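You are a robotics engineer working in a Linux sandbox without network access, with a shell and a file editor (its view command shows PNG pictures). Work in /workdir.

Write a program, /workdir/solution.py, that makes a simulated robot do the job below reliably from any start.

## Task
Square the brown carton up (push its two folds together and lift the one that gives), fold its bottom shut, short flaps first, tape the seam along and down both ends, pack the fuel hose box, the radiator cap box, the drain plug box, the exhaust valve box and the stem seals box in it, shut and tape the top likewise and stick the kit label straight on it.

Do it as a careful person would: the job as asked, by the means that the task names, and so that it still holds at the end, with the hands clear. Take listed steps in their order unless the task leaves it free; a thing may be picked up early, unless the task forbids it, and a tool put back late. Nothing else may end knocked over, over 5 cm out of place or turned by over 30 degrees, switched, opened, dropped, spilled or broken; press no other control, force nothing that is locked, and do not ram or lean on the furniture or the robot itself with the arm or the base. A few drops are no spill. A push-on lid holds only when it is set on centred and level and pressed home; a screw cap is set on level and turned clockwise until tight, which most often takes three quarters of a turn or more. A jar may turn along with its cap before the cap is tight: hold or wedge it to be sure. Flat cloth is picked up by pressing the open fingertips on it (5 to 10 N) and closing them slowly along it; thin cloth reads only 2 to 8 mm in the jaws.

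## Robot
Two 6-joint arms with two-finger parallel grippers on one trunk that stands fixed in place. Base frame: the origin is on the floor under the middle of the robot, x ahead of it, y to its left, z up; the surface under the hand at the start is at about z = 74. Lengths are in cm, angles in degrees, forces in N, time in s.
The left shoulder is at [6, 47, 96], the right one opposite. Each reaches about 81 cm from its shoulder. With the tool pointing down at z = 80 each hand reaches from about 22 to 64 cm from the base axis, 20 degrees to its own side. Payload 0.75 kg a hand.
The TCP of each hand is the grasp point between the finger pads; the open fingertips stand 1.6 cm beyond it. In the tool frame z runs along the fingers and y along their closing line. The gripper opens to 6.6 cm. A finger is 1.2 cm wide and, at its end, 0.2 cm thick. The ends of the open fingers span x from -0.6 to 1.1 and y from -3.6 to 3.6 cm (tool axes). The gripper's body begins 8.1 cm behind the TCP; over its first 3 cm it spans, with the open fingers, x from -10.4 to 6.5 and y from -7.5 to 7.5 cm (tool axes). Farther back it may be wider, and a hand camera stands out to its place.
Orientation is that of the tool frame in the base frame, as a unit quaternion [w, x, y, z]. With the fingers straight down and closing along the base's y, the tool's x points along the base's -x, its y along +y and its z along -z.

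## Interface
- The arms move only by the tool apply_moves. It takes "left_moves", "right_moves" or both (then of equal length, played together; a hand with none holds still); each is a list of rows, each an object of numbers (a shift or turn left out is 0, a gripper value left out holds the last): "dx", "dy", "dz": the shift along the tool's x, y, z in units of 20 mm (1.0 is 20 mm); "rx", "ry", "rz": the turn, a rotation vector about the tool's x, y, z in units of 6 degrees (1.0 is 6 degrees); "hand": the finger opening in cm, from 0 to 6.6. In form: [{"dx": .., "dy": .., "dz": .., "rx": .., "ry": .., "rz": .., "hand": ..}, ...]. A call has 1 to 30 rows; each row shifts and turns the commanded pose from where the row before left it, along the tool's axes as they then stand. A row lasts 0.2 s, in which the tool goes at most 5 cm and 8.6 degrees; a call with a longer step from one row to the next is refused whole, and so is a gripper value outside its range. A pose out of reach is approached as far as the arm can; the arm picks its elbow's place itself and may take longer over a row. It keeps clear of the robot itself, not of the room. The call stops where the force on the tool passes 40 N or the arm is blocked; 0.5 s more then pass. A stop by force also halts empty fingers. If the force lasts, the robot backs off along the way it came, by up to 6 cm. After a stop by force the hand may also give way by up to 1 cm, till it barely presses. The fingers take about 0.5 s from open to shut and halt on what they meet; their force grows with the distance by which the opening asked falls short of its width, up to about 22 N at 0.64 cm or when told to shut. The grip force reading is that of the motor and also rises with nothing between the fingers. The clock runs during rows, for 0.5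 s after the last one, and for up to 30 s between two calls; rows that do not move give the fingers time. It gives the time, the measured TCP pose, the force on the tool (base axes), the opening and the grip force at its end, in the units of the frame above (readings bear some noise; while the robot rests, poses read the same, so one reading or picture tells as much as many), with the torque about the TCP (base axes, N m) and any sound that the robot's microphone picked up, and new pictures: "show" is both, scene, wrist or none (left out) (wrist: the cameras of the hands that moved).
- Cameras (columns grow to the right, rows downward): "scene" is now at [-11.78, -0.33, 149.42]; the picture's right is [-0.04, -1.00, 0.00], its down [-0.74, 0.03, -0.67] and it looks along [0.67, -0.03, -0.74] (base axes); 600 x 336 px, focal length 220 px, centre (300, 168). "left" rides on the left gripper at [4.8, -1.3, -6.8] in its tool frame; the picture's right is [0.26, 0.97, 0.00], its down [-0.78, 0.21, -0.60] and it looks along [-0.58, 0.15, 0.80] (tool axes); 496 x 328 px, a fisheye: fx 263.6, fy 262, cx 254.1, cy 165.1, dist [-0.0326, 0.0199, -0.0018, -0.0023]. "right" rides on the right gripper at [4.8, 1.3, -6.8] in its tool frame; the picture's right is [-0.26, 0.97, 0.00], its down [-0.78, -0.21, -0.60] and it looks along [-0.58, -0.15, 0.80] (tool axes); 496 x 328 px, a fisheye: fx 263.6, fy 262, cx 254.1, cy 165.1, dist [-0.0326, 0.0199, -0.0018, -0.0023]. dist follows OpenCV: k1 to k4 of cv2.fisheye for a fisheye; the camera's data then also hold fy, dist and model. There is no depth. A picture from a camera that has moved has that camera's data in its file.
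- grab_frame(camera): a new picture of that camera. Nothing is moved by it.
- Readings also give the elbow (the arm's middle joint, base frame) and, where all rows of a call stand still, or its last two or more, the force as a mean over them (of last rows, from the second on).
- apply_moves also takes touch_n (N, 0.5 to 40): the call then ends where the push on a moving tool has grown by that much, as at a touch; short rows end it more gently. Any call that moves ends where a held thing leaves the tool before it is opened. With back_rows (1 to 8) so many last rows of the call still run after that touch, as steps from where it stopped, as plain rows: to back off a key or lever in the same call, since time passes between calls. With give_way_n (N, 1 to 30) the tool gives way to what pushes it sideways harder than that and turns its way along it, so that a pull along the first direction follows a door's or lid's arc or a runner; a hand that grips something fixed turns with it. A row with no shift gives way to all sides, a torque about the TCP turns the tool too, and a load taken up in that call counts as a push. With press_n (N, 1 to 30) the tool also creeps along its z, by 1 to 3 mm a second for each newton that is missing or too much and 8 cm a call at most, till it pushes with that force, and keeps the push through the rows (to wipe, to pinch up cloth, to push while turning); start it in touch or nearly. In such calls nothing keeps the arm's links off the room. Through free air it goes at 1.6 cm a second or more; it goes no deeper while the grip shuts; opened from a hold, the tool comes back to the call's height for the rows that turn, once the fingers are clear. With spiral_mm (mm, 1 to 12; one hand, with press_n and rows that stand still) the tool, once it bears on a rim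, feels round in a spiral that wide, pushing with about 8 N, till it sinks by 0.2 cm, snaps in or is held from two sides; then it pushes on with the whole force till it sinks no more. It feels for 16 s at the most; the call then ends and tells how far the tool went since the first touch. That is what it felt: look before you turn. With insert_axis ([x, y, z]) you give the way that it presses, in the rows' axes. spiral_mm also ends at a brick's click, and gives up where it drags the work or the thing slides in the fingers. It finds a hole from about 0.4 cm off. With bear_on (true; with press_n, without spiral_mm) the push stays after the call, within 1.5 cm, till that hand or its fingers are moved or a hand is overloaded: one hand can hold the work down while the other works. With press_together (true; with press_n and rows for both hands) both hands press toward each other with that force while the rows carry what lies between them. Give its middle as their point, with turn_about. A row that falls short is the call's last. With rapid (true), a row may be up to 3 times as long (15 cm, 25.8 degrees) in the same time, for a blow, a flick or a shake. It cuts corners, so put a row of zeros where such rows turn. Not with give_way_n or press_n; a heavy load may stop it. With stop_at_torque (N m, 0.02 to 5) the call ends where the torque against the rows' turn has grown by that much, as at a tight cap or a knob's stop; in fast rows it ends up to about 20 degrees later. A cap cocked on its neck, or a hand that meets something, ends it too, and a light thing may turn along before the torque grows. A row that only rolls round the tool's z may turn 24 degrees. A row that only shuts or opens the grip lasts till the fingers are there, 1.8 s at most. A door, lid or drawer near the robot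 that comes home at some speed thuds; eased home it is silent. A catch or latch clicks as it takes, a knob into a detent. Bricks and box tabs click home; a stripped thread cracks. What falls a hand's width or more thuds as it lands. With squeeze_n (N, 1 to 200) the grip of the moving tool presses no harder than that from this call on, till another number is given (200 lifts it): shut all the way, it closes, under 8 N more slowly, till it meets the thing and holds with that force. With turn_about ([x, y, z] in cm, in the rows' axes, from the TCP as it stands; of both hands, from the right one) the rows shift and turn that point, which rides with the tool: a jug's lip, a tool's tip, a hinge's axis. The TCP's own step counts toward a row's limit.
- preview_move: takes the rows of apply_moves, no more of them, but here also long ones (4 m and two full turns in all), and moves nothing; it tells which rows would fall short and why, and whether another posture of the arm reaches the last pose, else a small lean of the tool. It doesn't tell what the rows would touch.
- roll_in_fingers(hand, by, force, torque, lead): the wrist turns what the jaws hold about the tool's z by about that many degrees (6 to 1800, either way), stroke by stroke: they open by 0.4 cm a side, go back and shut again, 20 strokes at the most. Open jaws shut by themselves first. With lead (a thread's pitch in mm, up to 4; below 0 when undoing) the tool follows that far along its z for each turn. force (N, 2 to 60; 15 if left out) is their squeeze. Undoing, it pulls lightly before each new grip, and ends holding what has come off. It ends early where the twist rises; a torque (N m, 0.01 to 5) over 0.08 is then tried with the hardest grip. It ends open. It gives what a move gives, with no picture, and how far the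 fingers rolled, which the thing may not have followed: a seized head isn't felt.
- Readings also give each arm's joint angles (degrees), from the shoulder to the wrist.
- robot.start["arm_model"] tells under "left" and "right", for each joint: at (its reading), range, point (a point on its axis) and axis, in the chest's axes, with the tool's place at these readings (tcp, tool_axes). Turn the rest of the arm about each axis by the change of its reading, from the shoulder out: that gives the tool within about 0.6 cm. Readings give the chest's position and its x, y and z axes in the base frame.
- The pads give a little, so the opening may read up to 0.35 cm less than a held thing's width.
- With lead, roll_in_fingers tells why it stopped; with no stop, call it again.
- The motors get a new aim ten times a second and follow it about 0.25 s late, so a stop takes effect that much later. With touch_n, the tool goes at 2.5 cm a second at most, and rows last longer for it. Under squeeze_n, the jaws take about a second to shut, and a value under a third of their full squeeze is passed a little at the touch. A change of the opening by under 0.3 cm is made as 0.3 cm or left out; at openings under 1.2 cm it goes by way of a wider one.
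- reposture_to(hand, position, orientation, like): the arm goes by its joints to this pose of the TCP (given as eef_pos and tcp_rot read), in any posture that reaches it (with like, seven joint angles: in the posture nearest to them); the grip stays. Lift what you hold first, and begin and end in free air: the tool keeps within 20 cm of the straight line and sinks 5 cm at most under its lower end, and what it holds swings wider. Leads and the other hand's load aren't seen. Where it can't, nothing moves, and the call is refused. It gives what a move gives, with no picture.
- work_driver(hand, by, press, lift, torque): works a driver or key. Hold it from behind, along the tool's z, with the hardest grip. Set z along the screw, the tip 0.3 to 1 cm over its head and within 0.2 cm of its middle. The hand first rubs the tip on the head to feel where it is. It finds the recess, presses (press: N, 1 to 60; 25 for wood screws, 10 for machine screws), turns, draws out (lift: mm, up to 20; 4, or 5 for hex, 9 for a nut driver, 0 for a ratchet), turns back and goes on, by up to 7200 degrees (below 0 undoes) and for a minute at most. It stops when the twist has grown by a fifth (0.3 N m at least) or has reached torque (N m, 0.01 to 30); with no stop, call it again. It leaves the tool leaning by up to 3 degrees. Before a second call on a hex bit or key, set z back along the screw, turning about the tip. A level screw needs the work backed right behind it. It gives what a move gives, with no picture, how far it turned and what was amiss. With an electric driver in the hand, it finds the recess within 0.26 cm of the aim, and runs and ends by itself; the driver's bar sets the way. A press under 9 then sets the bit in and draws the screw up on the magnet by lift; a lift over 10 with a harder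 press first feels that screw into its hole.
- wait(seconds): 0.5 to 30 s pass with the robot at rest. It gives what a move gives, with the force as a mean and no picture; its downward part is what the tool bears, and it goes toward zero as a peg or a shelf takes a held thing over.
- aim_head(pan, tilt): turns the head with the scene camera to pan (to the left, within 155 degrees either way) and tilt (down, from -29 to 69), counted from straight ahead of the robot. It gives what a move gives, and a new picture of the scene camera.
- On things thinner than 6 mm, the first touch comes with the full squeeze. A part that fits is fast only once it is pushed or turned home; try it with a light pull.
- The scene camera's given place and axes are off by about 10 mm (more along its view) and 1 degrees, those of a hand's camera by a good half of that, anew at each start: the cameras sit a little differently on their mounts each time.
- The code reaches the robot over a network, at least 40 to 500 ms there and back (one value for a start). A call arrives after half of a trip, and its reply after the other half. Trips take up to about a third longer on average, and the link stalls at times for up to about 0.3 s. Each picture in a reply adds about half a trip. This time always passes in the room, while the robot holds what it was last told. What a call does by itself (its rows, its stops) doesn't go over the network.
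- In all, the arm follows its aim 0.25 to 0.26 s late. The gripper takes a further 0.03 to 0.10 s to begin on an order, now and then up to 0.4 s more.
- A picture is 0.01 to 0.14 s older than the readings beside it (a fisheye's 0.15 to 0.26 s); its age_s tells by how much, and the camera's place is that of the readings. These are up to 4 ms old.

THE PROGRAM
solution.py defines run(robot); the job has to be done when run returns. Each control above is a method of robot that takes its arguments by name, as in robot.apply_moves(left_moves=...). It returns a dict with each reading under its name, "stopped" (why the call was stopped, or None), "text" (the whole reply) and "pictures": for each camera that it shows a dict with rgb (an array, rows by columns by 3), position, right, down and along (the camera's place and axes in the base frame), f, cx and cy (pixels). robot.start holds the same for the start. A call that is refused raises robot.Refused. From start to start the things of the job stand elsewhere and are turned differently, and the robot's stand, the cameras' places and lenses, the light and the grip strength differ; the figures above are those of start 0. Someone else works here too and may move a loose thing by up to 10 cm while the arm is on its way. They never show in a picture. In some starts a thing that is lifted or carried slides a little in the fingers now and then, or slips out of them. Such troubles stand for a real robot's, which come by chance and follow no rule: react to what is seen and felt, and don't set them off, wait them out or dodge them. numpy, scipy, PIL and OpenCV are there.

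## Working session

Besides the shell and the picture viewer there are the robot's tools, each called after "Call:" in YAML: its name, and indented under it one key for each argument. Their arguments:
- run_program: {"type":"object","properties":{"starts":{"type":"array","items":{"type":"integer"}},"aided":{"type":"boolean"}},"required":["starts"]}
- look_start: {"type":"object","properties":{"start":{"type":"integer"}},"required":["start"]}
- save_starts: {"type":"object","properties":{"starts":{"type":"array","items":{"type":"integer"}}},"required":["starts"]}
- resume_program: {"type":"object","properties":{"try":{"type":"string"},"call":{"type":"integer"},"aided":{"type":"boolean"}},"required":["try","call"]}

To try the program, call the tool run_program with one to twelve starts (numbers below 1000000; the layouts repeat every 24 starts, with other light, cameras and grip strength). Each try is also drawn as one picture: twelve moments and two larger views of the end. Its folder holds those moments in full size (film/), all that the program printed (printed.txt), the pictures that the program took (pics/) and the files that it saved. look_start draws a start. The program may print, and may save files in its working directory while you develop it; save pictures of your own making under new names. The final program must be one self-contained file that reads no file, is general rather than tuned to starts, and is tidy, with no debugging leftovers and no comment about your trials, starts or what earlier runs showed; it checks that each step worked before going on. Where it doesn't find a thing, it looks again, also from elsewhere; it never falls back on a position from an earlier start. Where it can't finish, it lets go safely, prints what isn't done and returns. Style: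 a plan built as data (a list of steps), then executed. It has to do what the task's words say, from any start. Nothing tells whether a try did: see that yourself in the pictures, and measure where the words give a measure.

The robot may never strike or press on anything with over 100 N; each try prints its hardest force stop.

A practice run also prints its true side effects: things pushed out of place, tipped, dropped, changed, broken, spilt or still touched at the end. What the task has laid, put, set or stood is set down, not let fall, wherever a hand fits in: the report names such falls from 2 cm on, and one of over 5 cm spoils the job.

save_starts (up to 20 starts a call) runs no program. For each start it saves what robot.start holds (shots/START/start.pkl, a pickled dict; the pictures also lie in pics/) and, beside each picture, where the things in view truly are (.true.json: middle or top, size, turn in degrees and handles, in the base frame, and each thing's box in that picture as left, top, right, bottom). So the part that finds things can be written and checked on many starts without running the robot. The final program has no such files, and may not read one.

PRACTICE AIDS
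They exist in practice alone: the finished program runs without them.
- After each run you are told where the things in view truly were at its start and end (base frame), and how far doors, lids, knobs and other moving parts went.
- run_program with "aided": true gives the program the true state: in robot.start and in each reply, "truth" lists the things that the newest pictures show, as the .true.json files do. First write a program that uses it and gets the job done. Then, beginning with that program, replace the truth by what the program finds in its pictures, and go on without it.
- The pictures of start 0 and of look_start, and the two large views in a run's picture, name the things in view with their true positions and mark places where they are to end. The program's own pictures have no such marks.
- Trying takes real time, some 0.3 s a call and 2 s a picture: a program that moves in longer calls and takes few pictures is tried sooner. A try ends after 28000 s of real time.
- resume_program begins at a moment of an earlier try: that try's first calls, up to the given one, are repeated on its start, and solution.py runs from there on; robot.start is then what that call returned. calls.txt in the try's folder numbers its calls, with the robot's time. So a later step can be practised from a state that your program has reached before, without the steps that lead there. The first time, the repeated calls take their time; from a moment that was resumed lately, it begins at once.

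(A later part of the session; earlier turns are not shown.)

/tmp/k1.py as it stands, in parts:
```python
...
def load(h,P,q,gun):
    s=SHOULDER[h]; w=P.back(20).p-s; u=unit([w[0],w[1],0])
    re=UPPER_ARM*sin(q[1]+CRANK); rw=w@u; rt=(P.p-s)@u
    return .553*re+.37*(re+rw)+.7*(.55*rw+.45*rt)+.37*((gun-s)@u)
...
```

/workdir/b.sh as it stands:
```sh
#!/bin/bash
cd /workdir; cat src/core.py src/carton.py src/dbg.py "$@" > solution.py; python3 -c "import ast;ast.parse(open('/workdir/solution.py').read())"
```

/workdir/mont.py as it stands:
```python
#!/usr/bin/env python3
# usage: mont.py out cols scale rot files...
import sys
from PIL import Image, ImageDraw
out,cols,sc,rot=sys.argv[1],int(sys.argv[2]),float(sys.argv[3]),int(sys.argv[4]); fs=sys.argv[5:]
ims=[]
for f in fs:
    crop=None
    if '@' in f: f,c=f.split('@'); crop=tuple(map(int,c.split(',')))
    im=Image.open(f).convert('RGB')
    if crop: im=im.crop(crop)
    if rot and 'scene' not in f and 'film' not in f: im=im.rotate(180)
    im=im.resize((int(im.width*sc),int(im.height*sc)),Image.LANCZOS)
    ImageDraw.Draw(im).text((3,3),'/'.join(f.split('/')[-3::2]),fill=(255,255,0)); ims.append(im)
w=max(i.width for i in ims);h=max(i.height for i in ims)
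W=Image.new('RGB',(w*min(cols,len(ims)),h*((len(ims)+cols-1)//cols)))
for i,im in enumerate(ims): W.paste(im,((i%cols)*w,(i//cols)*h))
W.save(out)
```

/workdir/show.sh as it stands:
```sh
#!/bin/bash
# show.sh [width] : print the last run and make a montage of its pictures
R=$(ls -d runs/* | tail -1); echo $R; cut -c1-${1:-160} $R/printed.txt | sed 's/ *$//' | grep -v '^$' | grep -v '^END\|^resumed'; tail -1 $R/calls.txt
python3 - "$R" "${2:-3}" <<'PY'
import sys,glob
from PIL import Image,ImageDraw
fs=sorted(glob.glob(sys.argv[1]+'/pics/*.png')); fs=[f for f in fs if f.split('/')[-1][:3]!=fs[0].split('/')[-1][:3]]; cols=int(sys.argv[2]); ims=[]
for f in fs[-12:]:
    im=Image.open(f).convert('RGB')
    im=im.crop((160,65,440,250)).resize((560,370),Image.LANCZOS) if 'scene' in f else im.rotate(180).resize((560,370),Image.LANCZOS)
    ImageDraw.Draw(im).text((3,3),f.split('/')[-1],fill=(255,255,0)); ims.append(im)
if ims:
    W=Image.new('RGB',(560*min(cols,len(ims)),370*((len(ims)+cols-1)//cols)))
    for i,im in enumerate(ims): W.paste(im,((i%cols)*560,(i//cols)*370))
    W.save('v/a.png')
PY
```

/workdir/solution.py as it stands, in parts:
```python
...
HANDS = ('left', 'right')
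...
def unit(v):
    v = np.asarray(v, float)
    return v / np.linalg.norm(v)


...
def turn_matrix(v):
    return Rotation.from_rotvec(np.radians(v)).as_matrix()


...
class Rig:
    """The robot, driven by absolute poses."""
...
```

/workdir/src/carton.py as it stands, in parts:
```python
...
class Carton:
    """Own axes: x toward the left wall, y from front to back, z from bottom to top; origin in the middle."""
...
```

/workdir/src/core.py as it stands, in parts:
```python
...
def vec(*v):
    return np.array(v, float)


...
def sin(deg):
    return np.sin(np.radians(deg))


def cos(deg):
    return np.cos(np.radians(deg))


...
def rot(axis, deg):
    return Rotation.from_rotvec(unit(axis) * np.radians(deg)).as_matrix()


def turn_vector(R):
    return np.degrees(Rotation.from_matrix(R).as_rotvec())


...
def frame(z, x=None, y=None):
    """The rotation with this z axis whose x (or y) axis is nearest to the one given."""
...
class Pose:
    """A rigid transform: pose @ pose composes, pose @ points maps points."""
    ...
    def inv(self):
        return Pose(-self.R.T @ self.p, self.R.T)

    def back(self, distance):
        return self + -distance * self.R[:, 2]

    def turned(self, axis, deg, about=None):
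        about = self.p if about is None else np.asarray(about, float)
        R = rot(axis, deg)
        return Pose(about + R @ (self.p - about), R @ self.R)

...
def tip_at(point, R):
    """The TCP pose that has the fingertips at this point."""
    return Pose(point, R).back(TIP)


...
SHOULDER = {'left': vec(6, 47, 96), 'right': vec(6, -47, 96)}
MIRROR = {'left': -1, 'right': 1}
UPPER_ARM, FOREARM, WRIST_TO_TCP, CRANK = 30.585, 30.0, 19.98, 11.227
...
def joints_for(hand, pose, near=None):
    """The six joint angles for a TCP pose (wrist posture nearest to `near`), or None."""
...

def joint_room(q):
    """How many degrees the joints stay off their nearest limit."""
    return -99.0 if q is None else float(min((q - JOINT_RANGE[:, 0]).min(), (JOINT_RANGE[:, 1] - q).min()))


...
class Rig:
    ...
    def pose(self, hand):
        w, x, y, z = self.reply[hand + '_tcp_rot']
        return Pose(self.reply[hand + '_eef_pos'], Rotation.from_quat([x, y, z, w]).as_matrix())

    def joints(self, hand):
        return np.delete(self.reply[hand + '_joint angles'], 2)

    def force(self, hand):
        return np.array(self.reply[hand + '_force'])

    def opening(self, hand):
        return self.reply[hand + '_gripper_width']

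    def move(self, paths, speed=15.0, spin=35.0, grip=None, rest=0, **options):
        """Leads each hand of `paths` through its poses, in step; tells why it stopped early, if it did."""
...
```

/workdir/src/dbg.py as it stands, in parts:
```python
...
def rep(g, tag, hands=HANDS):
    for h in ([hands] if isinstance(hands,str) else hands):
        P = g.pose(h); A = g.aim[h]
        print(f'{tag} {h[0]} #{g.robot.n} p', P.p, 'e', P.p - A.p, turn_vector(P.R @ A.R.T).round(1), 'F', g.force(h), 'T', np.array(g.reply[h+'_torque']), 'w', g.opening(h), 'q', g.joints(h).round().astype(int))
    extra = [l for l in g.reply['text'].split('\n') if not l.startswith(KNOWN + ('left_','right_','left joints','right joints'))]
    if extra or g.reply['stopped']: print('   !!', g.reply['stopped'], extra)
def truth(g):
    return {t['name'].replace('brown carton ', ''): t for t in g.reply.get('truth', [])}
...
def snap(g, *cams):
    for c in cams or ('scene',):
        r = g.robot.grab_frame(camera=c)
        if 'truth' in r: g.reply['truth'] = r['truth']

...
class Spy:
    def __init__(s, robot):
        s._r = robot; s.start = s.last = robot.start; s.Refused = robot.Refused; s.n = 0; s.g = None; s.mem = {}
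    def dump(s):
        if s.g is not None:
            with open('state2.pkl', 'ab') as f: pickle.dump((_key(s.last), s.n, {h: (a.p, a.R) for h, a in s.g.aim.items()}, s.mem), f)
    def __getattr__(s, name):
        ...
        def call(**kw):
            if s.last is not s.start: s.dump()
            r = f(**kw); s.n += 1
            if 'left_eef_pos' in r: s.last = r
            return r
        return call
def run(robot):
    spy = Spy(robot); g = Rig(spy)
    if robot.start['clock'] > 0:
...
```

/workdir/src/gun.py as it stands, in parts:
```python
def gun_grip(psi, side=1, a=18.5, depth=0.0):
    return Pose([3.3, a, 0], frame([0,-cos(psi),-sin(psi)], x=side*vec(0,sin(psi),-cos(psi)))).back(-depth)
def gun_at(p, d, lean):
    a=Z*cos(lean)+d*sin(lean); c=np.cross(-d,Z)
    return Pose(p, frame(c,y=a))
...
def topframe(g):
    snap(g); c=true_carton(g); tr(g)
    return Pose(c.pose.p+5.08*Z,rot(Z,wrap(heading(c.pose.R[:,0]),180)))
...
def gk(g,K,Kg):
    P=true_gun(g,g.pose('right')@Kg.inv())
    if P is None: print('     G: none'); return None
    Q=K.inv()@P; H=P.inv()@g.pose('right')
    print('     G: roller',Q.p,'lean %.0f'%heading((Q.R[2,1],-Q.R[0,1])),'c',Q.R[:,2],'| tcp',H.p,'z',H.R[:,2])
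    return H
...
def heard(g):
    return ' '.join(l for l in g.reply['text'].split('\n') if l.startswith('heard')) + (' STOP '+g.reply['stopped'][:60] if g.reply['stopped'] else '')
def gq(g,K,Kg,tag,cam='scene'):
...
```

Call:
resume_program:
  try: "036_start5"
  call: 315
  aided: true

```text
start 5: the program ran to its end; ended at 548 s after 24 calls; force stops 0; side effects: none; picture: runs/037_start5/film.png
truly, at the start (base frame, cm): brown carton middle [38.5, 8.5, 74.2], turned -90.0 degrees; fuel hose box middle [31.5, 28.2, 76.0], turned 21.0 degrees; brown carton inside top [34.0, 8.5, 82.8], turned -90.0 degrees; radiator cap box middle [42.8, 32.2, 76.0], turned 180.0 degrees; drain plug box middle [57.0, 28.3, 75.3], turned -42.0 degrees; exhaust valve box middle [46.1, 44.4, 75.4], turned -96.0 degrees; stem seals box middle [26.6, 38.4, 75.1], turned 62.0 degrees; kit label middle [53.5, -40.5, 81.5], turned -90.0 degrees; brown carton back bottom flap middle [29.1, -8.5, 75.2], turned to 0.0 degrees (shut 90.0, open 0.0); brown carton back wall middle [38.5, -8.5, 75.2], turned to 178.0 degrees (shut 90.0, open 0.0); brown carton front bottom flap middle [29.1, 8.5, 74.2], turned to 0.0 degrees (shut 90.0, open 0.0); brown carton left bottom flap middle [29.5, 12.0, 74.9], turned to 0.0 degrees (shut 90.0, open 0.0); brown carton left wall middle [38.5, 12.0, 74.9], turned to 2.0 degrees (shut 90.0, open 0.0); brown carton back top flap middle [47.9, -8.5, 75.2], turned to 0.0 degrees (shut 90.0, open 0.0); brown carton front top flap middle [47.9, 8.5, 74.2], turned to 0.0 degrees (shut 90.0, open 0.0); brown carton left top flap middle [47.5, 12.0, 74.9], turned to 0.0 degrees (shut 90.0, open 0.0)
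truly, at the end (base frame, cm): brown carton middle [33.9, -17.7, 87.6], turned -19.0 degrees; fuel hose box middle [28.4, 52.1, 76.0], turned 3.0 degrees; brown carton inside top [36.8, -9.5, 92.1], turned -19.0 degrees; radiator cap box middle [40.2, 56.0, 76.0], turned -179.0 degrees; drain plug box middle [57.2, 28.6, 75.3], turned -42.0 degrees; exhaust valve box middle [45.7, 45.3, 75.4], turned -97.0 degrees; stem seals box middle [26.6, 38.4, 75.1], turned 62.0 degrees; kit label middle [53.5, -40.5, 81.5], turned -90.0 degrees; red tape gun middle [31.6, -42.0, 76.9], turned 93.0 degrees; brown carton front top flap middle [33.9, -17.8, 78.3], turned to -1.3 degrees (shut 90.0, open 0.0); label feeder middle [56.1, -40.5, 77.7], turned -90.0 degrees; brown carton back wall middle [39.5, -1.2, 87.6], turned to 89.6 degrees (shut 90.0, open 0.0); brown carton front bottom flap middle [35.4, -13.6, 92.7], turned to 90.7 degrees (shut 90.0, open 0.0); brown carton back bottom flap middle [38.1, -5.3, 92.7], turned to 90.5 degrees (shut 90.0, open 0.0); brown carton left bottom flap middle [29.3, -6.8, 91.8], turned to 96.9 degrees (shut 90.0, open 0.0); brown carton left wall middle [25.2, -5.4, 87.6], turned to 90.4 degrees (shut 90.0, open 0.0)
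truly, parts that move: brown carton back bottom flap turns from 90 (shut) to 0 (open) degrees: 0 at the start, 0 to 90.6 on the way, 90.5 at the end; brown carton back wall turns from 90 (shut) to 0 (open) degrees: 178 at the start, 89.6 to 178 on the way, 89.6 at the end; brown carton front bottom flap turns from 90 (shut) to 0 (open) degrees: 0 at the start, 0 to 90.7 on the way, 90.7 at the end; brown carton left bottom flap turns from 90 (shut) to 0 (open) degrees: 0 at the start, 0 to 96.9 on the way, 96.9 at the end; brown carton left wall turns from 90 (shut) to 0 (open) degrees: 2 at the start, 2 to 90.4 on the way, 90.4 at the end; brown carton back top flap turns from 90 (shut) to 0 (open) degrees: 0 at the start, -0.7 to 1.6 on the way, 1.6 at the end; brown carton front top flap turns from 90 (shut) to 0 (open) degrees: 0 at the start, -1.3 to 0 on the way, -1.3 at the end; brown carton left top flap turns from 90 (shut) to 0 (open) degrees: 0 at the start, 0 to 0.4 on the way, 0.4 at the end
```

```bash
cd /workdir && ./show.sh; R=$(ls -d runs/* | tail -1); ./mont.py v/a.png 2 1 1 $(ls $R/pics/*png | tail -4)
```

```text
runs/037_start5
     T: p [ 38.52 -10.89  87.64] u [-0.95  0.31  0.  ] w [-0.  0. -1.] sq 90.4 bot[f91 r98 b91 l96] top[b-1 l0]
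     G: ([29.3, -40.7, 76.9], 92.0, 0, [[31.4, -50.0, 76.9]], 'in tool', array([[ 0.25, 18.91, 23.17],
       [-1.77,  9.59, 23.14]])) []
[ 33.77 -26.45  76.9 ] [ 0.04 -1.    0.  ] [0. 0. 1.]
press r #337 p [ 38.86 -10.72  94.59] e [0.34 0.17 1.27] [ 1.2 -0.4 -0.6] F [ 1.9  3.2 20.5] T [0.03 0.66 0.  ] w 6.6 q [ 48  27  73   0  79 -24]
     T: p [36.71 -9.45 87.62] u [-0.94  0.33  0.  ] w [-0.  0. -1.] sq 90.4 bot[f91 r99 b90 l97] top[b2]
above r #341 p [ 31.27 -49.    83.3 ] e [0.03 0.17 0.08] [-0.   0.4  0.4] F [ 0.9 -0.8  0.9] T [0.   0.04 0.06] w 6.56 q [-28  12 133  35  60  36]
at r #344 p [ 31.21 -44.32  76.67] e [ 0.33 -0.06  0.14] [-0.1  0.2 -0.1] F [ 1.4 -2.5  2.3] T [0.1  0.08 0.08] w 6.56 q [-19  23 138  49  45  26]
grip r #347 p [ 31.14 -44.27  76.64] e [ 0.26 -0.01  0.11] [-0.1  0.1 -0.1] F [ 0.7 -3.7  3.8] T [ 0.11 -0.2  -0.07] w 2.21 q [-19  23 138  49  45  26]
     G: roller [ -2.73  16.8  -15.82] lean 90 c [-0. -0.  1.] | tcp [ 6.24 16.09 11.23] z [ 0.02 -0.58 -0.81]
339 547.5 s grab_frame
```

View /workdir/v/a.png

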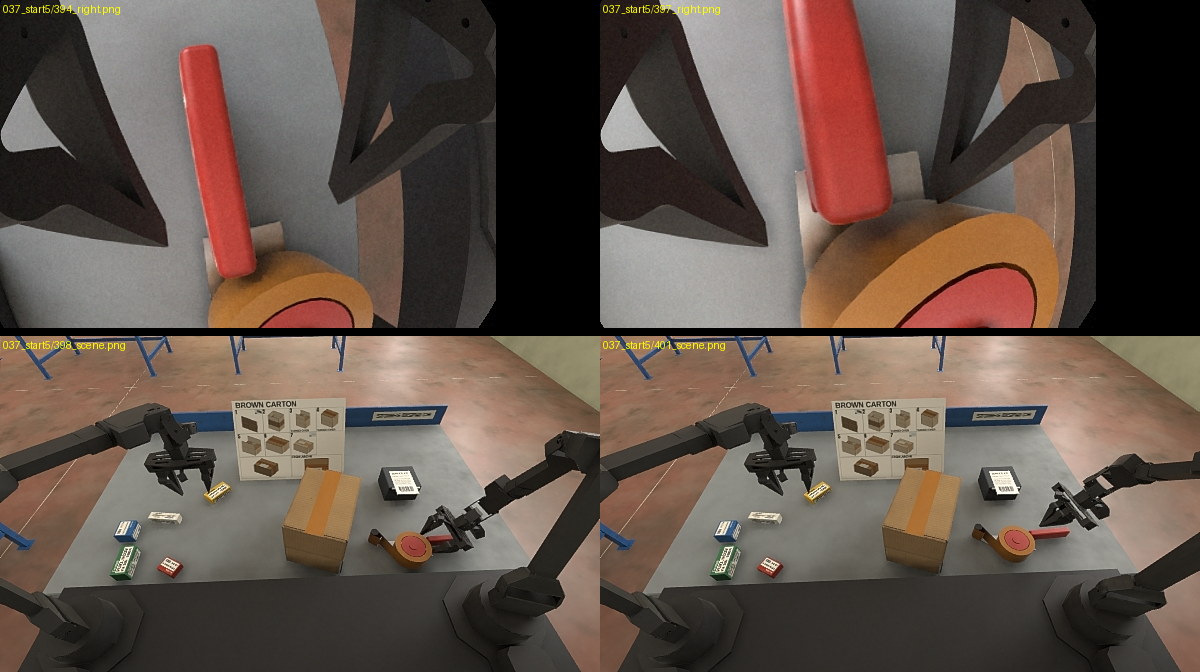

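```bash
cd /workdir && cat > src/e2.py <<'EOF'
def main(g, mem):
    h='right'; G=g.aim[h]; Kg=gun_grip(55,-1,17.8)
    for z in (0,2,4,6,8,10,13,16,20,25):
        g.move({h:G+z*Z},speed=5); print(z,g.opening(h),heard(g),end=''); snap(g); Kg=gk(g,Pose(),Kg) or Kg
EOF
./b.sh src/gun.py src/e2.py; tail -4 runs/037_start5/calls.txt
```

```text
336 543.0 s grab_frame
337 544.4 s apply_moves
338 547.3 s apply_moves
339 547.5 s grab_frame
```

Call:
resume_program:
  try: "037_start5"
  call: 337
  aided: true

```text
start 5: the program ran to its end; ended at 560 s after 20 calls; force stops 0; side effects: kit tape gun is still touched; picture: runs/038_start5/film.png
truly, at the start (base frame, cm): brown carton middle [38.5, 8.5, 74.2], turned -90.0 degrees; fuel hose box middle [31.5, 28.2, 76.0], turned 21.0 degrees; brown carton inside top [34.0, 8.5, 82.8], turned -90.0 degrees; radiator cap box middle [42.8, 32.2, 76.0], turned 180.0 degrees; drain plug box middle [57.0, 28.3, 75.3], turned -42.0 degrees; exhaust valve box middle [46.1, 44.4, 75.4], turned -96.0 degrees; stem seals box middle [26.6, 38.4, 75.1], turned 62.0 degrees; kit label middle [53.5, -40.5, 81.5], turned -90.0 degrees; brown carton back bottom flap middle [29.1, -8.5, 75.2], turned to 0.0 degrees (shut 90.0, open 0.0); brown carton back wall middle [38.5, -8.5, 75.2], turned to 178.0 degrees (shut 90.0, open 0.0); brown carton front bottom flap middle [29.1, 8.5, 74.2], turned to 0.0 degrees (shut 90.0, open 0.0); brown carton left bottom flap middle [29.5, 12.0, 74.9], turned to 0.0 degrees (shut 90.0, open 0.0); brown carton left wall middle [38.5, 12.0, 74.9], turned to 2.0 degrees (shut 90.0, open 0.0); brown carton back top flap middle [47.9, -8.5, 75.2], turned to 0.0 degrees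 (shut 90.0, open 0.0); brown carton front top flap middle [47.9, 8.5, 74.2], turned to 0.0 degrees (shut 90.0, open 0.0); brown carton left top flap middle [47.5, 12.0, 74.9], turned to 0.0 degrees (shut 90.0, open 0.0)
truly, at the end (base frame, cm): brown carton middle [33.9, -17.7, 87.6], turned -19.0 degrees; fuel hose box middle [28.4, 52.1, 76.0], turned 3.0 degrees; brown carton inside top [36.8, -9.5, 92.1], turned -19.0 degrees; radiator cap box middle [40.2, 56.0, 76.0], turned -179.0 degrees; drain plug box middle [57.2, 28.6, 75.3], turned -42.0 degrees; exhaust valve box middle [45.7, 45.3, 75.4], turned -97.0 degrees; stem seals box middle [26.6, 38.4, 75.1], turned 62.0 degrees; kit label middle [53.5, -40.5, 81.5], turned -90.0 degrees; red tape gun middle [28.5, -40.8, 100.0], turned 94.0 degrees; brown carton back wall middle [39.5, -1.2, 87.6], turned to 89.6 degrees (shut 90.0, open 0.0); brown carton back bottom flap middle [38.1, -5.3, 92.7], turned to 90.5 degrees (shut 90.0, open 0.0); brown carton front bottom flap middle [35.4, -13.6, 92.7], turned to 90.7 degrees (shut 90.0, open 0.0); brown carton left bottom flap middle [29.3, -6.8, 91.8], turned to 96.9 degrees (shut 90.0, open 0.0); brown carton left wall middle [25.2, -5.4, 87.6], turned to 90.4 degrees (shut 90.0, open 0.0); brown carton front top flap middle [33.9, -17.8, 78.3], turned to -1.3 degrees (shut 90.0, open 0.0); label feeder middle [56.1, -40.5, 77.7], turned -90.0 degrees
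truly, parts that move: brown carton back bottom flap turns from 90 (shut) to 0 (open) degrees: 0 at the start, 0 to 90.6 on the way, 90.5 at the end; brown carton back wall turns from 90 (shut) to 0 (open) degrees: 178 at the start, 89.6 to 178 on the way, 89.6 at the end; brown carton front bottom flap turns from 90 (shut) to 0 (open) degrees: 0 at the start, 0 to 90.7 on the way, 90.7 at the end; brown carton left bottom flap turns from 90 (shut) to 0 (open) degrees: 0 at the start, 0 to 96.9 on the way, 96.9 at the end; brown carton left wall turns from 90 (shut) to 0 (open) degrees: 2 at the start, 2 to 90.4 on the way, 90.4 at the end; brown carton back top flap turns from 90 (shut) to 0 (open) degrees: 0 at the start, -0.7 to 1.6 on the way, 1.6 at the end; brown carton front top flap turns from 90 (shut) to 0 (open) degrees: 0 at the start, -1.3 to 0 on the way, -1.3 at the end; brown carton left top flap turns from 90 (shut) to 0 (open) degrees: 0 at the start, 0 to 0.4 on the way, 0.4 at the end
```

```bash
cd /workdir && ./show.sh 200
```

```text
runs/038_start5
0 2.21      G: roller [ 33.92 -25.8   76.9 ] lean -90 c [0. 0. 1.] | tcp [ 3.01 18.42 -0.27] z [ 0.02 -0.57 -0.82]
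2 2.18      G: roller [ 32.48 -25.65  76.9 ] lean -48 c [0.05 0.07 1.  ] | tcp [ 3.06 18.41 -0.4 ] z [-0.05 -0.63 -0.78]
4 2.18      G: roller [ 32.07 -25.77  78.23] lean -44 c [0.08 0.1  0.99] | tcp [ 2.95 18.32 -0.3 ] z [-0.07 -0.65 -0.76]
6 2.18      G: roller [ 31.88 -25.78  80.06] lean -41 c [0.06 0.1  0.99] | tcp [ 2.97 18.27 -0.3 ] z [-0.06 -0.65 -0.76]
8 2.18      G: roller [ 31.38 -25.84  81.78] lean -42 c [0.08 0.11 0.99] | tcp [ 2.95 18.16 -0.21] z [-0.07 -0.66 -0.75]
10 2.18      G: roller [ 31.44 -25.85  83.68] lean -40 c [0.08 0.11 0.99] | tcp [ 2.91 18.18 -0.14] z [-0.07 -0.66 -0.75]
13 2.18      G: roller [ 31.58 -26.02  86.42] lean -37 c [0.07 0.12 0.99] | tcp [ 2.93 18.02 -0.11] z [-0.06 -0.67 -0.74]
16 2.18      G: roller [ 31.74 -26.19  89.14] lean -37 c [0.1  0.12 0.99] | tcp [ 2.92 18.    0.03] z [-0.08 -0.67 -0.74]
20 2.18      G: roller [ 31.98 -26.36  92.78] lean -34 c [0.09 0.13 0.99] | tcp [ 2.92 17.95  0.13] z [-0.07 -0.67 -0.74]
25 2.18      G: roller [ 32.45 -26.58  97.53] lean -28 c [0.1  0.14 0.98] | tcp [ 3.   17.82  0.14] z [-0.07 -0.69 -0.73]
357 559.9 s grab_frame
```

```bash
cd /workdir && python3 - <<'EOF'
s=open('src/core.py').read()
s=s.replace('''def joint_room(q):''','''def pose_for(hand, q):
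    """The TCP pose at these joint angles."""
    m = MIRROR[hand]
    swing = rot(Z, m * q[0])
    fore = swing @ rot(Y, q[1] + q[2])
    wrist = SHOULDER[hand] + UPPER_ARM * swing @ rot(Y, q[1] + CRANK) @ Z + FOREARM * fore @ Z
    return Pose(wrist, fore @ rot(Z, m * q[3]) @ rot(Y, q[4]) @ rot(Z, m * q[5])).back(-WRIST_TO_TCP)


def swing(hand, start, goal, steps=12):
    """The poses on the way from start to goal when all joints turn evenly."""
    a, b = joints_for(hand, start), joints_for(hand, goal)
    return [pose_for(hand, a + (b - a) * (i + 1) / steps) for i in range(steps)]


def joint_room(q):''')
open('src/core.py','w').write(s)
EOF
cat > src/e2.py <<'EOF'
def main(g, mem):
    h='right'; Kg=gun_grip(47,-1,17.8)
    path=swing(h,g.aim[h],gun_at([45,-28,94],vec(cos(145),sin(145),0),0)@Kg)
    print(np.array([(p@Kg.inv()).p for p in path[::2]]).round().tolist())
    g.move({h:path},spin=25); print(heard(g))
    K=topframe(g); Kg=gk(g,K,Kg); K=K.turned(Z,180)
    def P(x,z,l,y=0): return K@gun_at([x,y,z],X,l)@Kg
    R=frame([0,sin(50),-cos(50)],x=-Y)
    hold=lambda z,x=0,y=-2: tip_at([x,y,z],R)
    g.move({'left':[K@hold(-3,-6,-14),K@hold(-3,-6,-8.8)]})
    K2=Pose([35,-10,K.p[2]],rot(Z,140))
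    g.move({'left':K2@hold(-3,-6,-8.8)},speed=5,spin=15)
    g.move({'left':[K2@hold(0,-6,-13),K2@hold(5,0,-20)]})
    K=topframe(g).turned(Z,180); mem['K']=(K.p,K.R)
    R=K.R.T@frame([0.3,-sin(40),-cos(40)],x=Y)
    g.move({'left':[K@hold(4,0,-6),K@hold(-2,0,-6)]},grip={'left':2}); rep(g,'hold','left')
    K=topframe(g).turned(Z,180)
    g.move({h:[P(-17,2,-10),P(-16,-5,-25)]},speed=8); Kg=gq(g,K,Kg,'pre') or Kg
    for x,z,l in [(-13.5,-5,-35),(-12,-5,-35),(-12,-3,-35),(-12,-1,-35),(-12,1,-35),(-12,3,-25),(-10,2.5,-10),(-7,0.5,0),(0,0.5,10),(10,0.5,30),(12,0.5,45),(13,0,55),(13,-1.5,60),(12,-3,60),(12,-4.5,60),(12,-6,60)]:
        g.move({h:P(x,z,l)},speed=5); gq(g,K,Kg,f'{x,z,l}')
EOF
./b.sh src/gun.py src/e2.py
```

```text
(no output)
```

Call:
resume_program:
  try: "038_start5"
  call: 356
  aided: true

```text
start 5: the program ran to its end; ended at 573 s after 4 calls; force stops 0; side effects: kit tape gun is still touched; picture: runs/039_start5/film.png
truly, at the start (base frame, cm): brown carton middle [38.5, 8.5, 74.2], turned -90.0 degrees; fuel hose box middle [31.5, 28.2, 76.0], turned 21.0 degrees; brown carton inside top [34.0, 8.5, 82.8], turned -90.0 degrees; radiator cap box middle [42.8, 32.2, 76.0], turned 180.0 degrees; drain plug box middle [57.0, 28.3, 75.3], turned -42.0 degrees; exhaust valve box middle [46.1, 44.4, 75.4], turned -96.0 degrees; stem seals box middle [26.6, 38.4, 75.1], turned 62.0 degrees; kit label middle [53.5, -40.5, 81.5], turned -90.0 degrees; brown carton back bottom flap middle [29.1, -8.5, 75.2], turned to 0.0 degrees (shut 90.0, open 0.0); brown carton back wall middle [38.5, -8.5, 75.2], turned to 178.0 degrees (shut 90.0, open 0.0); brown carton front bottom flap middle [29.1, 8.5, 74.2], turned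 to 0.0 degrees (shut 90.0, open 0.0); brown carton left bottom flap middle [29.5, 12.0, 74.9], turned to 0.0 degrees (shut 90.0, open 0.0); brown carton left wall middle [38.5, 12.0, 74.9], turned to 2.0 degrees (shut 90.0, open 0.0); brown carton back top flap middle [47.9, -8.5, 75.2], turned to 0.0 degrees (shut 90.0, open 0.0); brown carton front top flap middle [47.9, 8.5, 74.2], turned to 0.0 degrees (shut 90.0, open 0.0); brown carton left top flap middle [47.5, 12.0, 74.9], turned to 0.0 degrees (shut 90.0, open 0.0)
truly, at the end (base frame, cm): brown carton middle [33.9, -17.7, 87.6], turned -19.0 degrees; fuel hose box middle [28.4, 52.1, 76.0], turned 3.0 degrees; brown carton inside top [36.8, -9.5, 92.1], turned -19.0 degrees; radiator cap box middle [40.2, 56.0, 76.0], turned -179.0 degrees; drain plug box middle [57.2, 28.6, 75.3], turned -42.0 degrees; exhaust valve box middle [45.7, 45.3, 75.4], turned -97.0 degrees; stem seals box middle [26.6, 38.4, 75.1], turned 62.0 degrees; kit label middle [53.5, -40.5, 81.5], turned -90.0 degrees; red tape gun middle [48.6, -31.1, 106.2], turned -146.0 degrees; brown carton back wall middle [39.5, -1.2, 87.6], turned to 89.6 degrees (shut 90.0, open 0.0); brown carton back bottom flap middle [38.1, -5.3, 92.7], turned to 90.5 degrees (shut 90.0, open 0.0); brown carton right bottom flap middle [44.2, -12.1, 91.6], turned to 99.0 degrees (shut 90.0, open 0.0); brown carton right wall middle [48.2, -13.5, 87.6], turned to 90.4 degrees (shut 90.0, open 0.0); brown carton back top flap middle [39.5, -1.4, 78.3], turned to 1.6 degrees (shut 90.0, open 0.0); brown carton front bottom flap middle [35.4, -13.6, 92.7], turned to 90.7 degrees (shut 90.0, open 0.0); brown carton right top flap middle [48.1, -13.5, 78.7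], turned to 1.4 degrees (shut 90.0, open 0.0)
truly, parts that move: brown carton back bottom flap turns from 90 (shut) to 0 (open) degrees: 0 at the start, 0 to 90.5 on the way, 90.5 at the end; brown carton back wall turns from 90 (shut) to 0 (open) degrees: 178 at the start, 89.6 to 178 on the way, 89.6 at the end; brown carton front bottom flap turns from 90 (shut) to 0 (open) degrees: 0 at the start, 0 to 90.7 on the way, 90.7 at the end; brown carton left bottom flap turns from 90 (shut) to 0 (open) degrees: 0 at the start, 0 to 96.9 on the way, 96.9 at the end; brown carton left wall turns from 90 (shut) to 0 (open) degrees: 2 at the start, 2 to 90.4 on the way, 90.4 at the end; brown carton back top flap turns from 90 (shut) to 0 (open) degrees: 0 at the start, 0 to 1.6 on the way, 1.6 at the end; brown carton front top flap turns from 90 (shut) to 0 (open) degrees: 0 at the start, 0 to 0 on the way, 0 at the end; brown carton left top flap turns from 90 (shut) to 0 (open) degrees: 0 at the start, 0 to 0.4 on the way, 0.4 at the end
```

```bash
cd /workdir && ./show.sh 200
```

```text
runs/039_start5
[[33.0, -26.0, 99.0], [31.0, -25.0, 99.0], [31.0, -26.0, 98.0], [32.0, -27.0, 96.0], [36.0, -28.0, 94.0], [42.0, -28.0, 94.0]]
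     T: p [36.72 -9.44 87.64] u [-0.94  0.33 -0.  ] w [ 0. -0. -1.] sq 90.4 bot[f91 b90 l97] top[b2]
     G: roller [ 12.66 -16.25  -0.35] lean -4 c [-0.3  -0.95  0.1 ] | tcp [ 3.45 18.35  0.33] z [-0.02 -0.63 -0.78]
TROUBLE the left hand cannot reach [46. -4. 91.] None
360 573.3 s apply_moves
```

```bash
cd /workdir && cat > dry.py <<'EOF'
#!/usr/bin/env python3
# dry.py RUN [n]: kinematic dry run of solution.py from the n-th last saved state of RUN, truth frozen
import sys,glob,pickle,json,os,io,contextlib
ns={}; exec(open('/workdir/solution.py').read(),ns); globals().update({k:v for k,v in ns.items() if k[0]!='_'})
R=glob.glob(f'/workdir/runs/{sys.argv[1]}*')[0]
calls=[l.split() for l in open(R+'/calls.txt') if l[0].isdigit()]
t=float(calls[-1][1]) if len(sys.argv)<3 else [float(c[1]) for c in calls if c[0]==sys.argv[2]][0]
es=[]
with open(R+'/state2.pkl','rb') as f:
    while True:
        try: es.append(pickle.load(f))
        except EOFError: break
e=min(es[::-1],key=lambda e:abs(e[0][0]-t)); T={}
for f in sorted(glob.glob(R+'/pics/*.true.json')):
    d=json.load(open(f))
    if d['time_s']<=t+1 or not T:
        new={x['name']:x for x in d['things']}
        if sum('carton' in n for n in new)>=4: T={n:x for n,x in T.items() if 'carton' not in n}
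        T.update(new)
class Fake:
    Refused=ValueError
    def __init__(s): s.P={h:Pose(*a) for h,a in e[2].items()}; s.q={h:joints_for(h,s.P[h]) for h in HANDS}; s.w={h:2.0 for h in HANDS}; s.start=s.r(); s.n=0; s.room=99
    def r(s):
        d={'clock':0,'stopped':None,'text':'clock','truth':list(T.values())}
        for h,P in s.P.items():
            s.q[h]=joints_for(h,P,s.q[h]); x,y,z,w=Rotation.from_matrix(P.R).as_quat()
            d.update({h+'_eef_pos':P.p,h+'_tcp_rot':[w,x,y,z],h+'_joint angles':np.insert(s.q[h],2,0),h+'_force':[0,0,0],h+'_torque':[0,0,0],h+'_gripper_width':s.w[h]})
        return d
    def apply_moves(s,**k):
        for h in HANDS:
            for r in k.get(h+'_moves',[]):
                s.P[h]=s.P[h]@Pose(2*vec(r['dx'],r['dy'],r['dz']),turn_matrix(6*vec(r['rx'],r['ry'],r['rz']))); s.r(); s.room=min(s.room,joint_room(s.q[h]))
        return s.r()
    def __getattr__(s,n): return lambda **k: s.r()
f=Fake()
with contextlib.redirect_stdout(io.StringIO()):
    try: main(Rig(f),e[3]); msg=f'dry ok, room {f.room:.0f}'
    except Trouble as x:
        import traceback; msg='DRY FAIL '+str(x)+' '+str([l.lineno-main.__code__.co_firstlineno+1 for l in traceback.extract_tb(x.__traceback__) if l.name=='main'])
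print(msg)
EOF
chmod +x dry.py
cat >> src/gun.py <<'EOF'
def away(h,p,t,cam=-1):
    u=unit((np.array(p)-SHOULDER[h])*[1,1,0]); return frame(u*sin(t)-Z*cos(t),x=cam*(u*cos(t)+Z*sin(t)))
EOF
cat > src/e2.py <<'EOF'
def main(g, mem):
    h='right'; Kg=gun_grip(47,-1,17.8)
    K=topframe(g); Kg=gk(g,K,Kg); K=K.turned(Z,180)
    def P(x,z,l,y=0): return K@gun_at([x,y,z],X,l)@Kg
    R=K.R.T@away('left',K.p,55)
    hold=lambda z,x=0,y=-2: tip_at([x,y,z],R)
    g.move({'left':[K@hold(-2,-7,-14),K@hold(-2,-7,-8.8)]},grip={'left':0})
    g.move({'left':K@hold(-2,-7,-4.5)},speed=5,spin=15)
    g.move({'left':[K@hold(0,-6,-13),K@hold(5,0,-20)]})
    K=topframe(g).turned(Z,180); mem['K']=(K.p,K.R)
    R=K.R.T@away('left',K.p,40)
    g.move({'left':[K@hold(4,0,-6),K@hold(-2,0,-6)]},grip={'left':2}); rep(g,'hold','left')
    K=topframe(g).turned(Z,180)
    g.move({h:[P(-17,2,-10),P(-16,-5,-20)]},speed=8); Kg=gq(g,K,Kg,'pre') or Kg
    for x,z,l in [(-13.5,-5,-28),(-12,-5,-28),(-12,-3,-28),(-12,-1,-28),(-12,1,-28),(-12,3,-20),(-10,2.5,-10),(-7,0.5,0),(0,0.5,10),(10,0.5,30),(12,0.5,45),(13,0,55),(13,-1.5,60),(12,-3,60),(12,-4.5,60),(12,-6,60)]:
        g.move({h:P(x,z,l)},speed=5); gq(g,K,Kg,f'{x,z,l}')
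EOF
sed -i "s/Kg=gq(g,K,Kg,'pre') or Kg/gq(g,K,Kg,'pre')/" src/e2.py
./b.sh src/gun.py src/e2.py; ./dry.py 039
```

```text
Traceback (most recent call last):
  File "/workdir/./dry.py", line 37, in <module>
    try: main(Rig(f),e[3]); msg=f'dry ok, room {f.room:.0f}'
         ~~~~^^^^^^^^^^^^^
  File "<string>", line 386, in main
  File "<string>", line 348, in topframe
AttributeError: 'NoneType' object has no attribute 'pose'
```

```bash
cd /workdir && ls runs/039_start5/pics; python3 - <<'EOF'
s=open('/workdir/src/dbg.py').read()
s=s.replace("for h, a in s.g.aim.items()}, s.mem), f)","for h, a in s.g.aim.items()}, s.mem, s.truth), f)")
s=s.replace("s.mem = {}\n","s.mem = {}; s.truth = {}\n")
s=s.replace("            if 'left_eef_pos' in r: s.last = r\n","""            if 'left_eef_pos' in r: s.last = r
            new = {t['name']: t for t in r.get('truth', [])}
            if sum('carton' in n for n in new) >= 4: s.truth = {n: t for n, t in s.truth.items() if 'carton' not in n}
            s.truth.update(new)
""")
open('/workdir/src/dbg.py','w').write(s)
s=open('/workdir/dry.py').read()
a=s.index("for f in sorted(glob.glob(R+'/pics"); b=s.index("class Fake")
s=s[:a]+"""T=e[4] if len(e)>4 else {}
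if not T: ns['true_carton']=lambda g: Carton(Pose([36.7,-9.4,87.6],frame(-Z,x=[-.94,.33,0]))); ns['tr']=lambda g: None; ns['gk']=lambda g,K,Kg: Kg
"""+s[b:]
open('/workdir/dry.py','w').write(s)
EOF
./b.sh src/gun.py src/e2.py; ./dry.py 039
```

```text
426_scene.json
426_scene.png
DRY FAIL the right hand cannot reach [ 59. -17. 108.] [ 14.56  53.52  15.33  52.04  94.86 -31.05] [16]
```

Call:
resume_program:
  try: "039_start5"
  call: 358
  aided: true

```text
start 5: the program ran to its end; ended at 615 s after 41 calls; force stops 0; side effects: kit carton back bottom is still touched; kit tape gun is still touched; picture: runs/040_start5/film.png
truly, at the start (base frame, cm): brown carton middle [38.5, 8.5, 74.2], turned -90.0 degrees; fuel hose box middle [31.5, 28.2, 76.0], turned 21.0 degrees; brown carton inside top [34.0, 8.5, 82.8], turned -90.0 degrees; radiator cap box middle [42.8, 32.2, 76.0], turned 180.0 degrees; drain plug box middle [57.0, 28.3, 75.3], turned -42.0 degrees; exhaust valve box middle [46.1, 44.4, 75.4], turned -96.0 degrees; stem seals box middle [26.6, 38.4, 75.1], turned 62.0 degrees; kit label middle [53.5, -40.5, 81.5], turned -90.0 degrees; brown carton back bottom flap middle [29.1, -8.5, 75.2], turned to 0.0 degrees (shut 90.0, open 0.0); brown carton back wall middle [38.5, -8.5, 75.2], turned to 178.0 degrees (shut 90.0, open 0.0); brown carton front bottom flap middle [29.1, 8.5, 74.2], turned to 0.0 degrees (shut 90.0, open 0.0); brown carton left bottom flap middle [29.5, 12.0, 74.9], turned to 0.0 degrees (shut 90.0, open 0.0); brown carton left wall middle [38.5, 12.0, 74.9], turned to 2.0 degrees (shut 90.0, open 0.0); brown carton back top flap middle [47.9, -8.5, 75.2], turned to 0.0 degrees (shut 90.0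, open 0.0); brown carton front top flap middle [47.9, 8.5, 74.2], turned to 0.0 degrees (shut 90.0, open 0.0); brown carton left top flap middle [47.5, 12.0, 74.9], turned to 0.0 degrees (shut 90.0, open 0.0)
truly, at the end (base frame, cm): brown carton middle [27.9, -17.9, 87.6], turned -40.0 degrees; fuel hose box middle [28.4, 52.1, 76.0], turned 3.0 degrees; brown carton inside top [33.5, -11.3, 92.1], turned -40.0 degrees; radiator cap box middle [40.2, 56.0, 76.0], turned -179.0 degrees; drain plug box middle [57.2, 28.6, 75.3], turned -42.0 degrees; exhaust valve box middle [45.7, 45.3, 75.4], turned -97.0 degrees; stem seals box middle [26.6, 38.4, 75.1], turned 62.0 degrees; kit label middle [53.5, -40.5, 81.5], turned -90.0 degrees; brown carton back bottom flap middle [36.3, -7.8, 92.7], turned to 90.5 degrees (shut 90.0, open 0.0); red tape gun middle [14.8, -4.4, 99.4], turned -71.0 degrees; brown carton back wall middle [39.1, -4.5, 87.6], turned to 89.7 degrees (shut 90.0, open 0.0); brown carton left bottom flap middle [27.5, -6.1, 91.9], turned to 95.8 degrees (shut 90.0, open 0.0); brown carton front bottom flap middle [30.7, -14.6, 92.7], turned to 90.6 degrees (shut 90.0, open 0.0); brown carton left wall middle [24.2, -3.3, 87.6], turned to 90.3 degrees (shut 90.0, open 0.0); brown carton back top flap middle [39.0, -4.7, 78.3], turned to 2.1 degrees (shut 90.0, open 0.0); brown carton left top flap middle [24.2, -3.4, 78.7], turned to 0.4 degrees (shut 90.0, open 0.0)
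truly, parts that move: brown carton back bottom flap turns from 90 (shut) to 0 (open) degrees: 0 at the start, 0 to 90.5 on the way, 90.5 at the end; brown carton back wall turns from 90 (shut) to 0 (open) degrees: 178 at the start, 89.6 to 178 on the way, 89.7 at the end; brown carton front bottom flap turns from 90 (shut) to 0 (open) degrees: 0 at the start, 0 to 90.7 on the way, 90.6 at the end; brown carton left bottom flap turns from 90 (shut) to 0 (open) degrees: 0 at the start, 0 to 96.9 on the way, 95.8 at the end; brown carton left wall turns from 90 (shut) to 0 (open) degrees: 2 at the start, 2 to 90.4 on the way, 90.3 at the end; brown carton back top flap turns from 90 (shut) to 0 (open) degrees: 0 at the start, -2.6 to 2.1 on the way, 2.1 at the end; brown carton front top flap turns from 90 (shut) to 0 (open) degrees: 0 at the start, -1.3 to 0 on the way, -1.3 at the end; brown carton left top flap turns from 90 (shut) to 0 (open) degrees: 0 at the start, 0 to 0.4 on the way, 0.4 at the end
```

```bash
cd /workdir && ./show.sh 200
```

```text
runs/040_start5
     T: p [36.71 -9.45 87.62] u [-0.94  0.33 -0.  ] w [-0. -0. -1.] sq 90.4 bot[f91 b90 l97] top[]
     G: roller [ 12.68 -16.23  -0.33] lean -4 c [-0.3  -0.95  0.1 ] | tcp [ 3.45 18.35  0.35] z [-0.02 -0.63 -0.78]
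     T: p [ 35.4  -11.54  87.63] u [-0.9   0.43  0.  ] w [ 0.  0. -1.] sq 90.4 bot[f91 b90 l97] top[b1]
hold l #376 p [37.58 -5.52 94.13] e [ 0.06 -0.31  2.2 ] [-1.9 -1.4 -0. ] F [-2.3  0.9 17.5] T [ 0.17 -0.07  0.06] w 1.97 q [ 58  29  81   8  28 -11]
     T: p [ 35.51 -12.25  87.63] u [-0.9   0.43 -0.  ] w [ 0.  0. -1.] sq 90.4 bot[f91 b90 l97] top[b-2]
pre F[ 0.2  0.5 -2.9] T0.08 dK[-0. -0.] roller[-15.7   0.9  -5.9] lean -22 c[-0.05  1.    0.02]
(-13.5, -5, -28) F[ 6.4  4.6 -6. ] T0.34 dK[-0. -0.] roller[-13.7   1.2  -6.5] lean -29 c[-0.05  1.    0.02]
(-12, -5, -28) F[-12.7  -5.6  -3. ] T0.65 dK[-0.  0.] roller[-13.7   1.4  -8.9] lean -26 c[-0.01  1.    0.04]
(-12, -3, -28) F[-4.8  0.5 -7.6] T0.73 dK[-0.  0.] roller[-13.8   1.5  -7.6] lean -25 c[-0.02  1.    0.04]
(-12, -1, -28) F[-3.9 -0.6 -7.8] T0.65 dK[-0.  0.] roller[-13.7   1.4  -5.7] lean -26 c[-0.03  1.    0.04]
(-12, 1, -28) F[-2.6  0.3 -6.9] T0.52 dK[-0.  0.] roller[-13.7   1.2  -3.8] lean -26 c[-0.03  1.    0.04]
(-12, 3, -20) F[-10.3  -5.4  -2.2] T0.20 dK[-0.  0.] roller[-13.7   1.2  -0.9] lean -19 c[-0.05  1.    0.04]
(-10, 2.5, -10) F[-12.3  -5.2  -2.2] T0.80 dK[-0.  0.] roller[-13.6   1.2  -1.2] lean -4 c[-0.05  1.    0.04] heard: rip
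(-7, 0.5, 0) F[-12.9  -4.4  -1.9] T1.26 dK[0.8 0.4] roller[-13.8   1.9  -2.3] lean 12 c[-0.13  0.99  0.11] heard: rip
(0, 0.5, 10) F[-11.3  -4.5   1.2] T1.24 dK[2.5 0.3] roller[-12.5   5.9   1.5] lean 38 c[-0.16  0.88  0.44]
(10, 0.5, 30) F[-1.9  4.3 -6. ] T-0.28 dK[2.4 0.2] roller[ 8.  10.5  3. ] lean 31 c[0.3  0.79 0.53] heard: snap
(12, 0.5, 45) F[-3.5  3.5 -5.5] T-0.35 dK[2.4 0.2] roller[10.3  9.4  2.4] lean 46 c[0.39 0.83 0.39]
(13, 0, 55) F[-3.5  3.5 -4.9] T-0.30 dK[2.4 0.2] roller[11.9  9.2  1.6] lean 56 c[0.45 0.84 0.31]
(13, -1.5, 60) F[ 0.5  1.5 -1. ] T-0.15 dK[2.4 0.1] roller[12.3  9.1  0.6] lean 61 c[0.49 0.83 0.26]
(12, -3, 60) F[2.9 2.1 0.9] T-0.02 dK[2.3 0.1] roller[12.1 10.  -0.4] lean 61 c[0.53 0.8  0.28]
(12, -4.5, 60) F[2.1 0.5 0.1] T-0.14 dK[2.3 0. ] roller[12.5 10.9 -1.4] lean 62 c[0.56 0.77 0.31]
(12, -6, 60) F[ 2.8  1.4 -0.1] T-0.16 dK[ 2.3 -0.1] roller[13.  11.2 -2.8] lean 61 c[0.59 0.75 0.31]
399 615.1 s grab_frame
```

```bash
cd /workdir && cat >> src/gun.py <<'EOF'
def jac(h,q):
    P=pose_for(h,q); J=[]
    for i in range(6):
        Q=pose_for(h,q+np.eye(6)[i]*0.01); J.append(np.r_[(Q.p-P.p)/100,np.radians(turn_vector(Q.R@P.R.T))]/np.radians(0.01))
    return np.array(J)
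def jq(g,h,tag=''):
    q=g.joints(h); qa=joints_for(h,g.aim[h],q); qm=joints_for(h,g.pose(h),q)
    print(tag,'q',q[1:3].round(),'dq',(qm-qa).round(1),'tau',(jac(h,q)@np.r_[g.force(h),g.reply[h+'_torque']]).round(1),'ez %.1f'%(g.pose(h).p-g.aim[h].p)[2],heard(g))
EOF
cat > src/e2.py <<'EOF'
def main(g, mem):
    h='right'; Kg=gun_grip(47,-1,17.8)
    K=topframe(g); Kg=gk(g,K,Kg); K=K.turned(Z,180)
    def P(x,z,l,y=0): return K@gun_at([x,y,z],X,l)@Kg
    jq(g,h)
    for x,z,l in [(-17,-5,-25),(-15,-5,-25),(-15,-3,-25),(-15,-1,-25),(-15,3,-25),(-15,5,-20),(-10,5,-10),(0,5,10),(0,3,10),(0,6,10)]:
        g.move({h:P(x,z,l)},speed=5); jq(g,h,(x,z,l))
        if z in(-3,3): g.reply=g.robot.wait(seconds=3); jq(g,h,'   wait')
EOF
./b.sh src/gun.py src/e2.py; sed -n '358,368p' runs/040_start5/calls.txt | tr '\n' ';'
```

```text
358 568.4 s apply_moves;359 568.6 s grab_frame;360 572.3 s apply_moves;361 574.1 s apply_moves;362 576.2 s apply_moves;363 576.4 s grab_frame;364 578.9 s apply_moves;365 579.0 s grab_frame;366 582.7 s apply_moves;367 582.9 s grab_frame;368 584.1 s apply_moves;
```

Call:
resume_program:
  try: "040_start5"
  call: 366
  aided: true

```text
start 5: the program ran to its end; ended at 611 s after 14 calls; force stops 0; side effects: kit carton back bottom is still touched; kit tape gun is still touched; picture: runs/041_start5/film.png
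truly, at the start (base frame, cm): brown carton middle [38.5, 8.5, 74.2], turned -90.0 degrees; fuel hose box middle [31.5, 28.2, 76.0], turned 21.0 degrees; brown carton inside top [34.0, 8.5, 82.8], turned -90.0 degrees; radiator cap box middle [42.8, 32.2, 76.0], turned 180.0 degrees; drain plug box middle [57.0, 28.3, 75.3], turned -42.0 degrees; exhaust valve box middle [46.1, 44.4, 75.4], turned -96.0 degrees; stem seals box middle [26.6, 38.4, 75.1], turned 62.0 degrees; kit label middle [53.5, -40.5, 81.5], turned -90.0 degrees; brown carton back bottom flap middle [29.1, -8.5, 75.2], turned to 0.0 degrees (shut 90.0, open 0.0); brown carton back wall middle [38.5, -8.5, 75.2], turned to 178.0 degrees (shut 90.0, open 0.0); brown carton front bottom flap middle [29.1, 8.5, 74.2], turned to 0.0 degrees (shut 90.0, open 0.0); brown carton left bottom flap middle [29.5, 12.0, 74.9], turned to 0.0 degrees (shut 90.0, open 0.0); brown carton left wall middle [38.5, 12.0, 74.9], turned to 2.0 degrees (shut 90.0, open 0.0); brown carton back top flap middle [47.9, -8.5, 75.2], turned to 0.0 degrees (shut 90.0, open 0.0); brown carton front top flap middle [47.9, 8.5, 74.2], turned to 0.0 degrees (shut 90.0, open 0.0); brown carton left top flap middle [47.5, 12.0, 74.9], turned to 0.0 degrees (shut 90.0, open 0.0)
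truly, at the end (base frame, cm): brown carton middle [31.8, -20.1, 87.6], turned -26.0 degrees; fuel hose box middle [28.4, 52.1, 76.0], turned 3.0 degrees; brown carton inside top [35.6, -12.3, 92.1], turned -26.0 degrees; radiator cap box middle [40.2, 56.0, 76.0], turned -179.0 degrees; drain plug box middle [57.2, 28.6, 75.3], turned -42.0 degrees; exhaust valve box middle [45.7, 45.3, 75.4], turned -97.0 degrees; stem seals box middle [26.6, 38.4, 75.1], turned 62.0 degrees; kit label middle [53.5, -40.5, 81.5], turned -90.0 degrees; brown carton back bottom flap middle [37.4, -8.3, 92.7], turned to 90.6 degrees (shut 90.0, open 0.0); red tape gun middle [38.3, -13.6, 111.2], turned -38.0 degrees; brown carton back wall middle [39.2, -4.4, 87.6], turned to 89.6 degrees (shut 90.0, open 0.0); brown carton left bottom flap middle [28.4, -8.8, 91.9], turned to 96.0 degrees (shut 90.0, open 0.0); brown carton front bottom flap middle [33.7, -16.2, 92.7], turned to 90.6 degrees (shut 90.0, open 0.0); brown carton left wall middle [24.5, -7.0, 87.6], turned to 90.4 degrees (shut 90.0, open 0.0); brown carton right wall middle [46.5, -17.5, 87.6], turned to 90.4 degrees (shut 90.0, open 0.0); brown carton back top flap middle [39.3, -4.2, 78.3], turned to -2.5 degrees (shut 90.0, open 0.0)
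truly, parts that move: brown carton back bottom flap turns from 90 (shut) to 0 (open) degrees: 0 at the start, 0 to 90.6 on the way, 90.6 at the end; brown carton back wall turns from 90 (shut) to 0 (open) degrees: 178 at the start, 89.6 to 178 on the way, 89.6 at the end; brown carton front bottom flap turns from 90 (shut) to 0 (open) degrees: 0 at the start, 0 to 90.7 on the way, 90.6 at the end; brown carton left bottom flap turns from 90 (shut) to 0 (open) degrees: 0 at the start, 0 to 96.9 on the way, 96 at the end; brown carton left wall turns from 90 (shut) to 0 (open) degrees: 2 at the start, 2 to 90.4 on the way, 90.4 at the end; brown carton back top flap turns from 90 (shut) to 0 (open) degrees: 0 at the start, -2.5 to 1.6 on the way, -2.5 at the end; brown carton front top flap turns from 90 (shut) to 0 (open) degrees: 0 at the start, -1.3 to 0 on the way, -1.3 at the end; brown carton left top flap turns from 90 (shut) to 0 (open) degrees: 0 at the start, 0 to 0 on the way, 0 at the end
```

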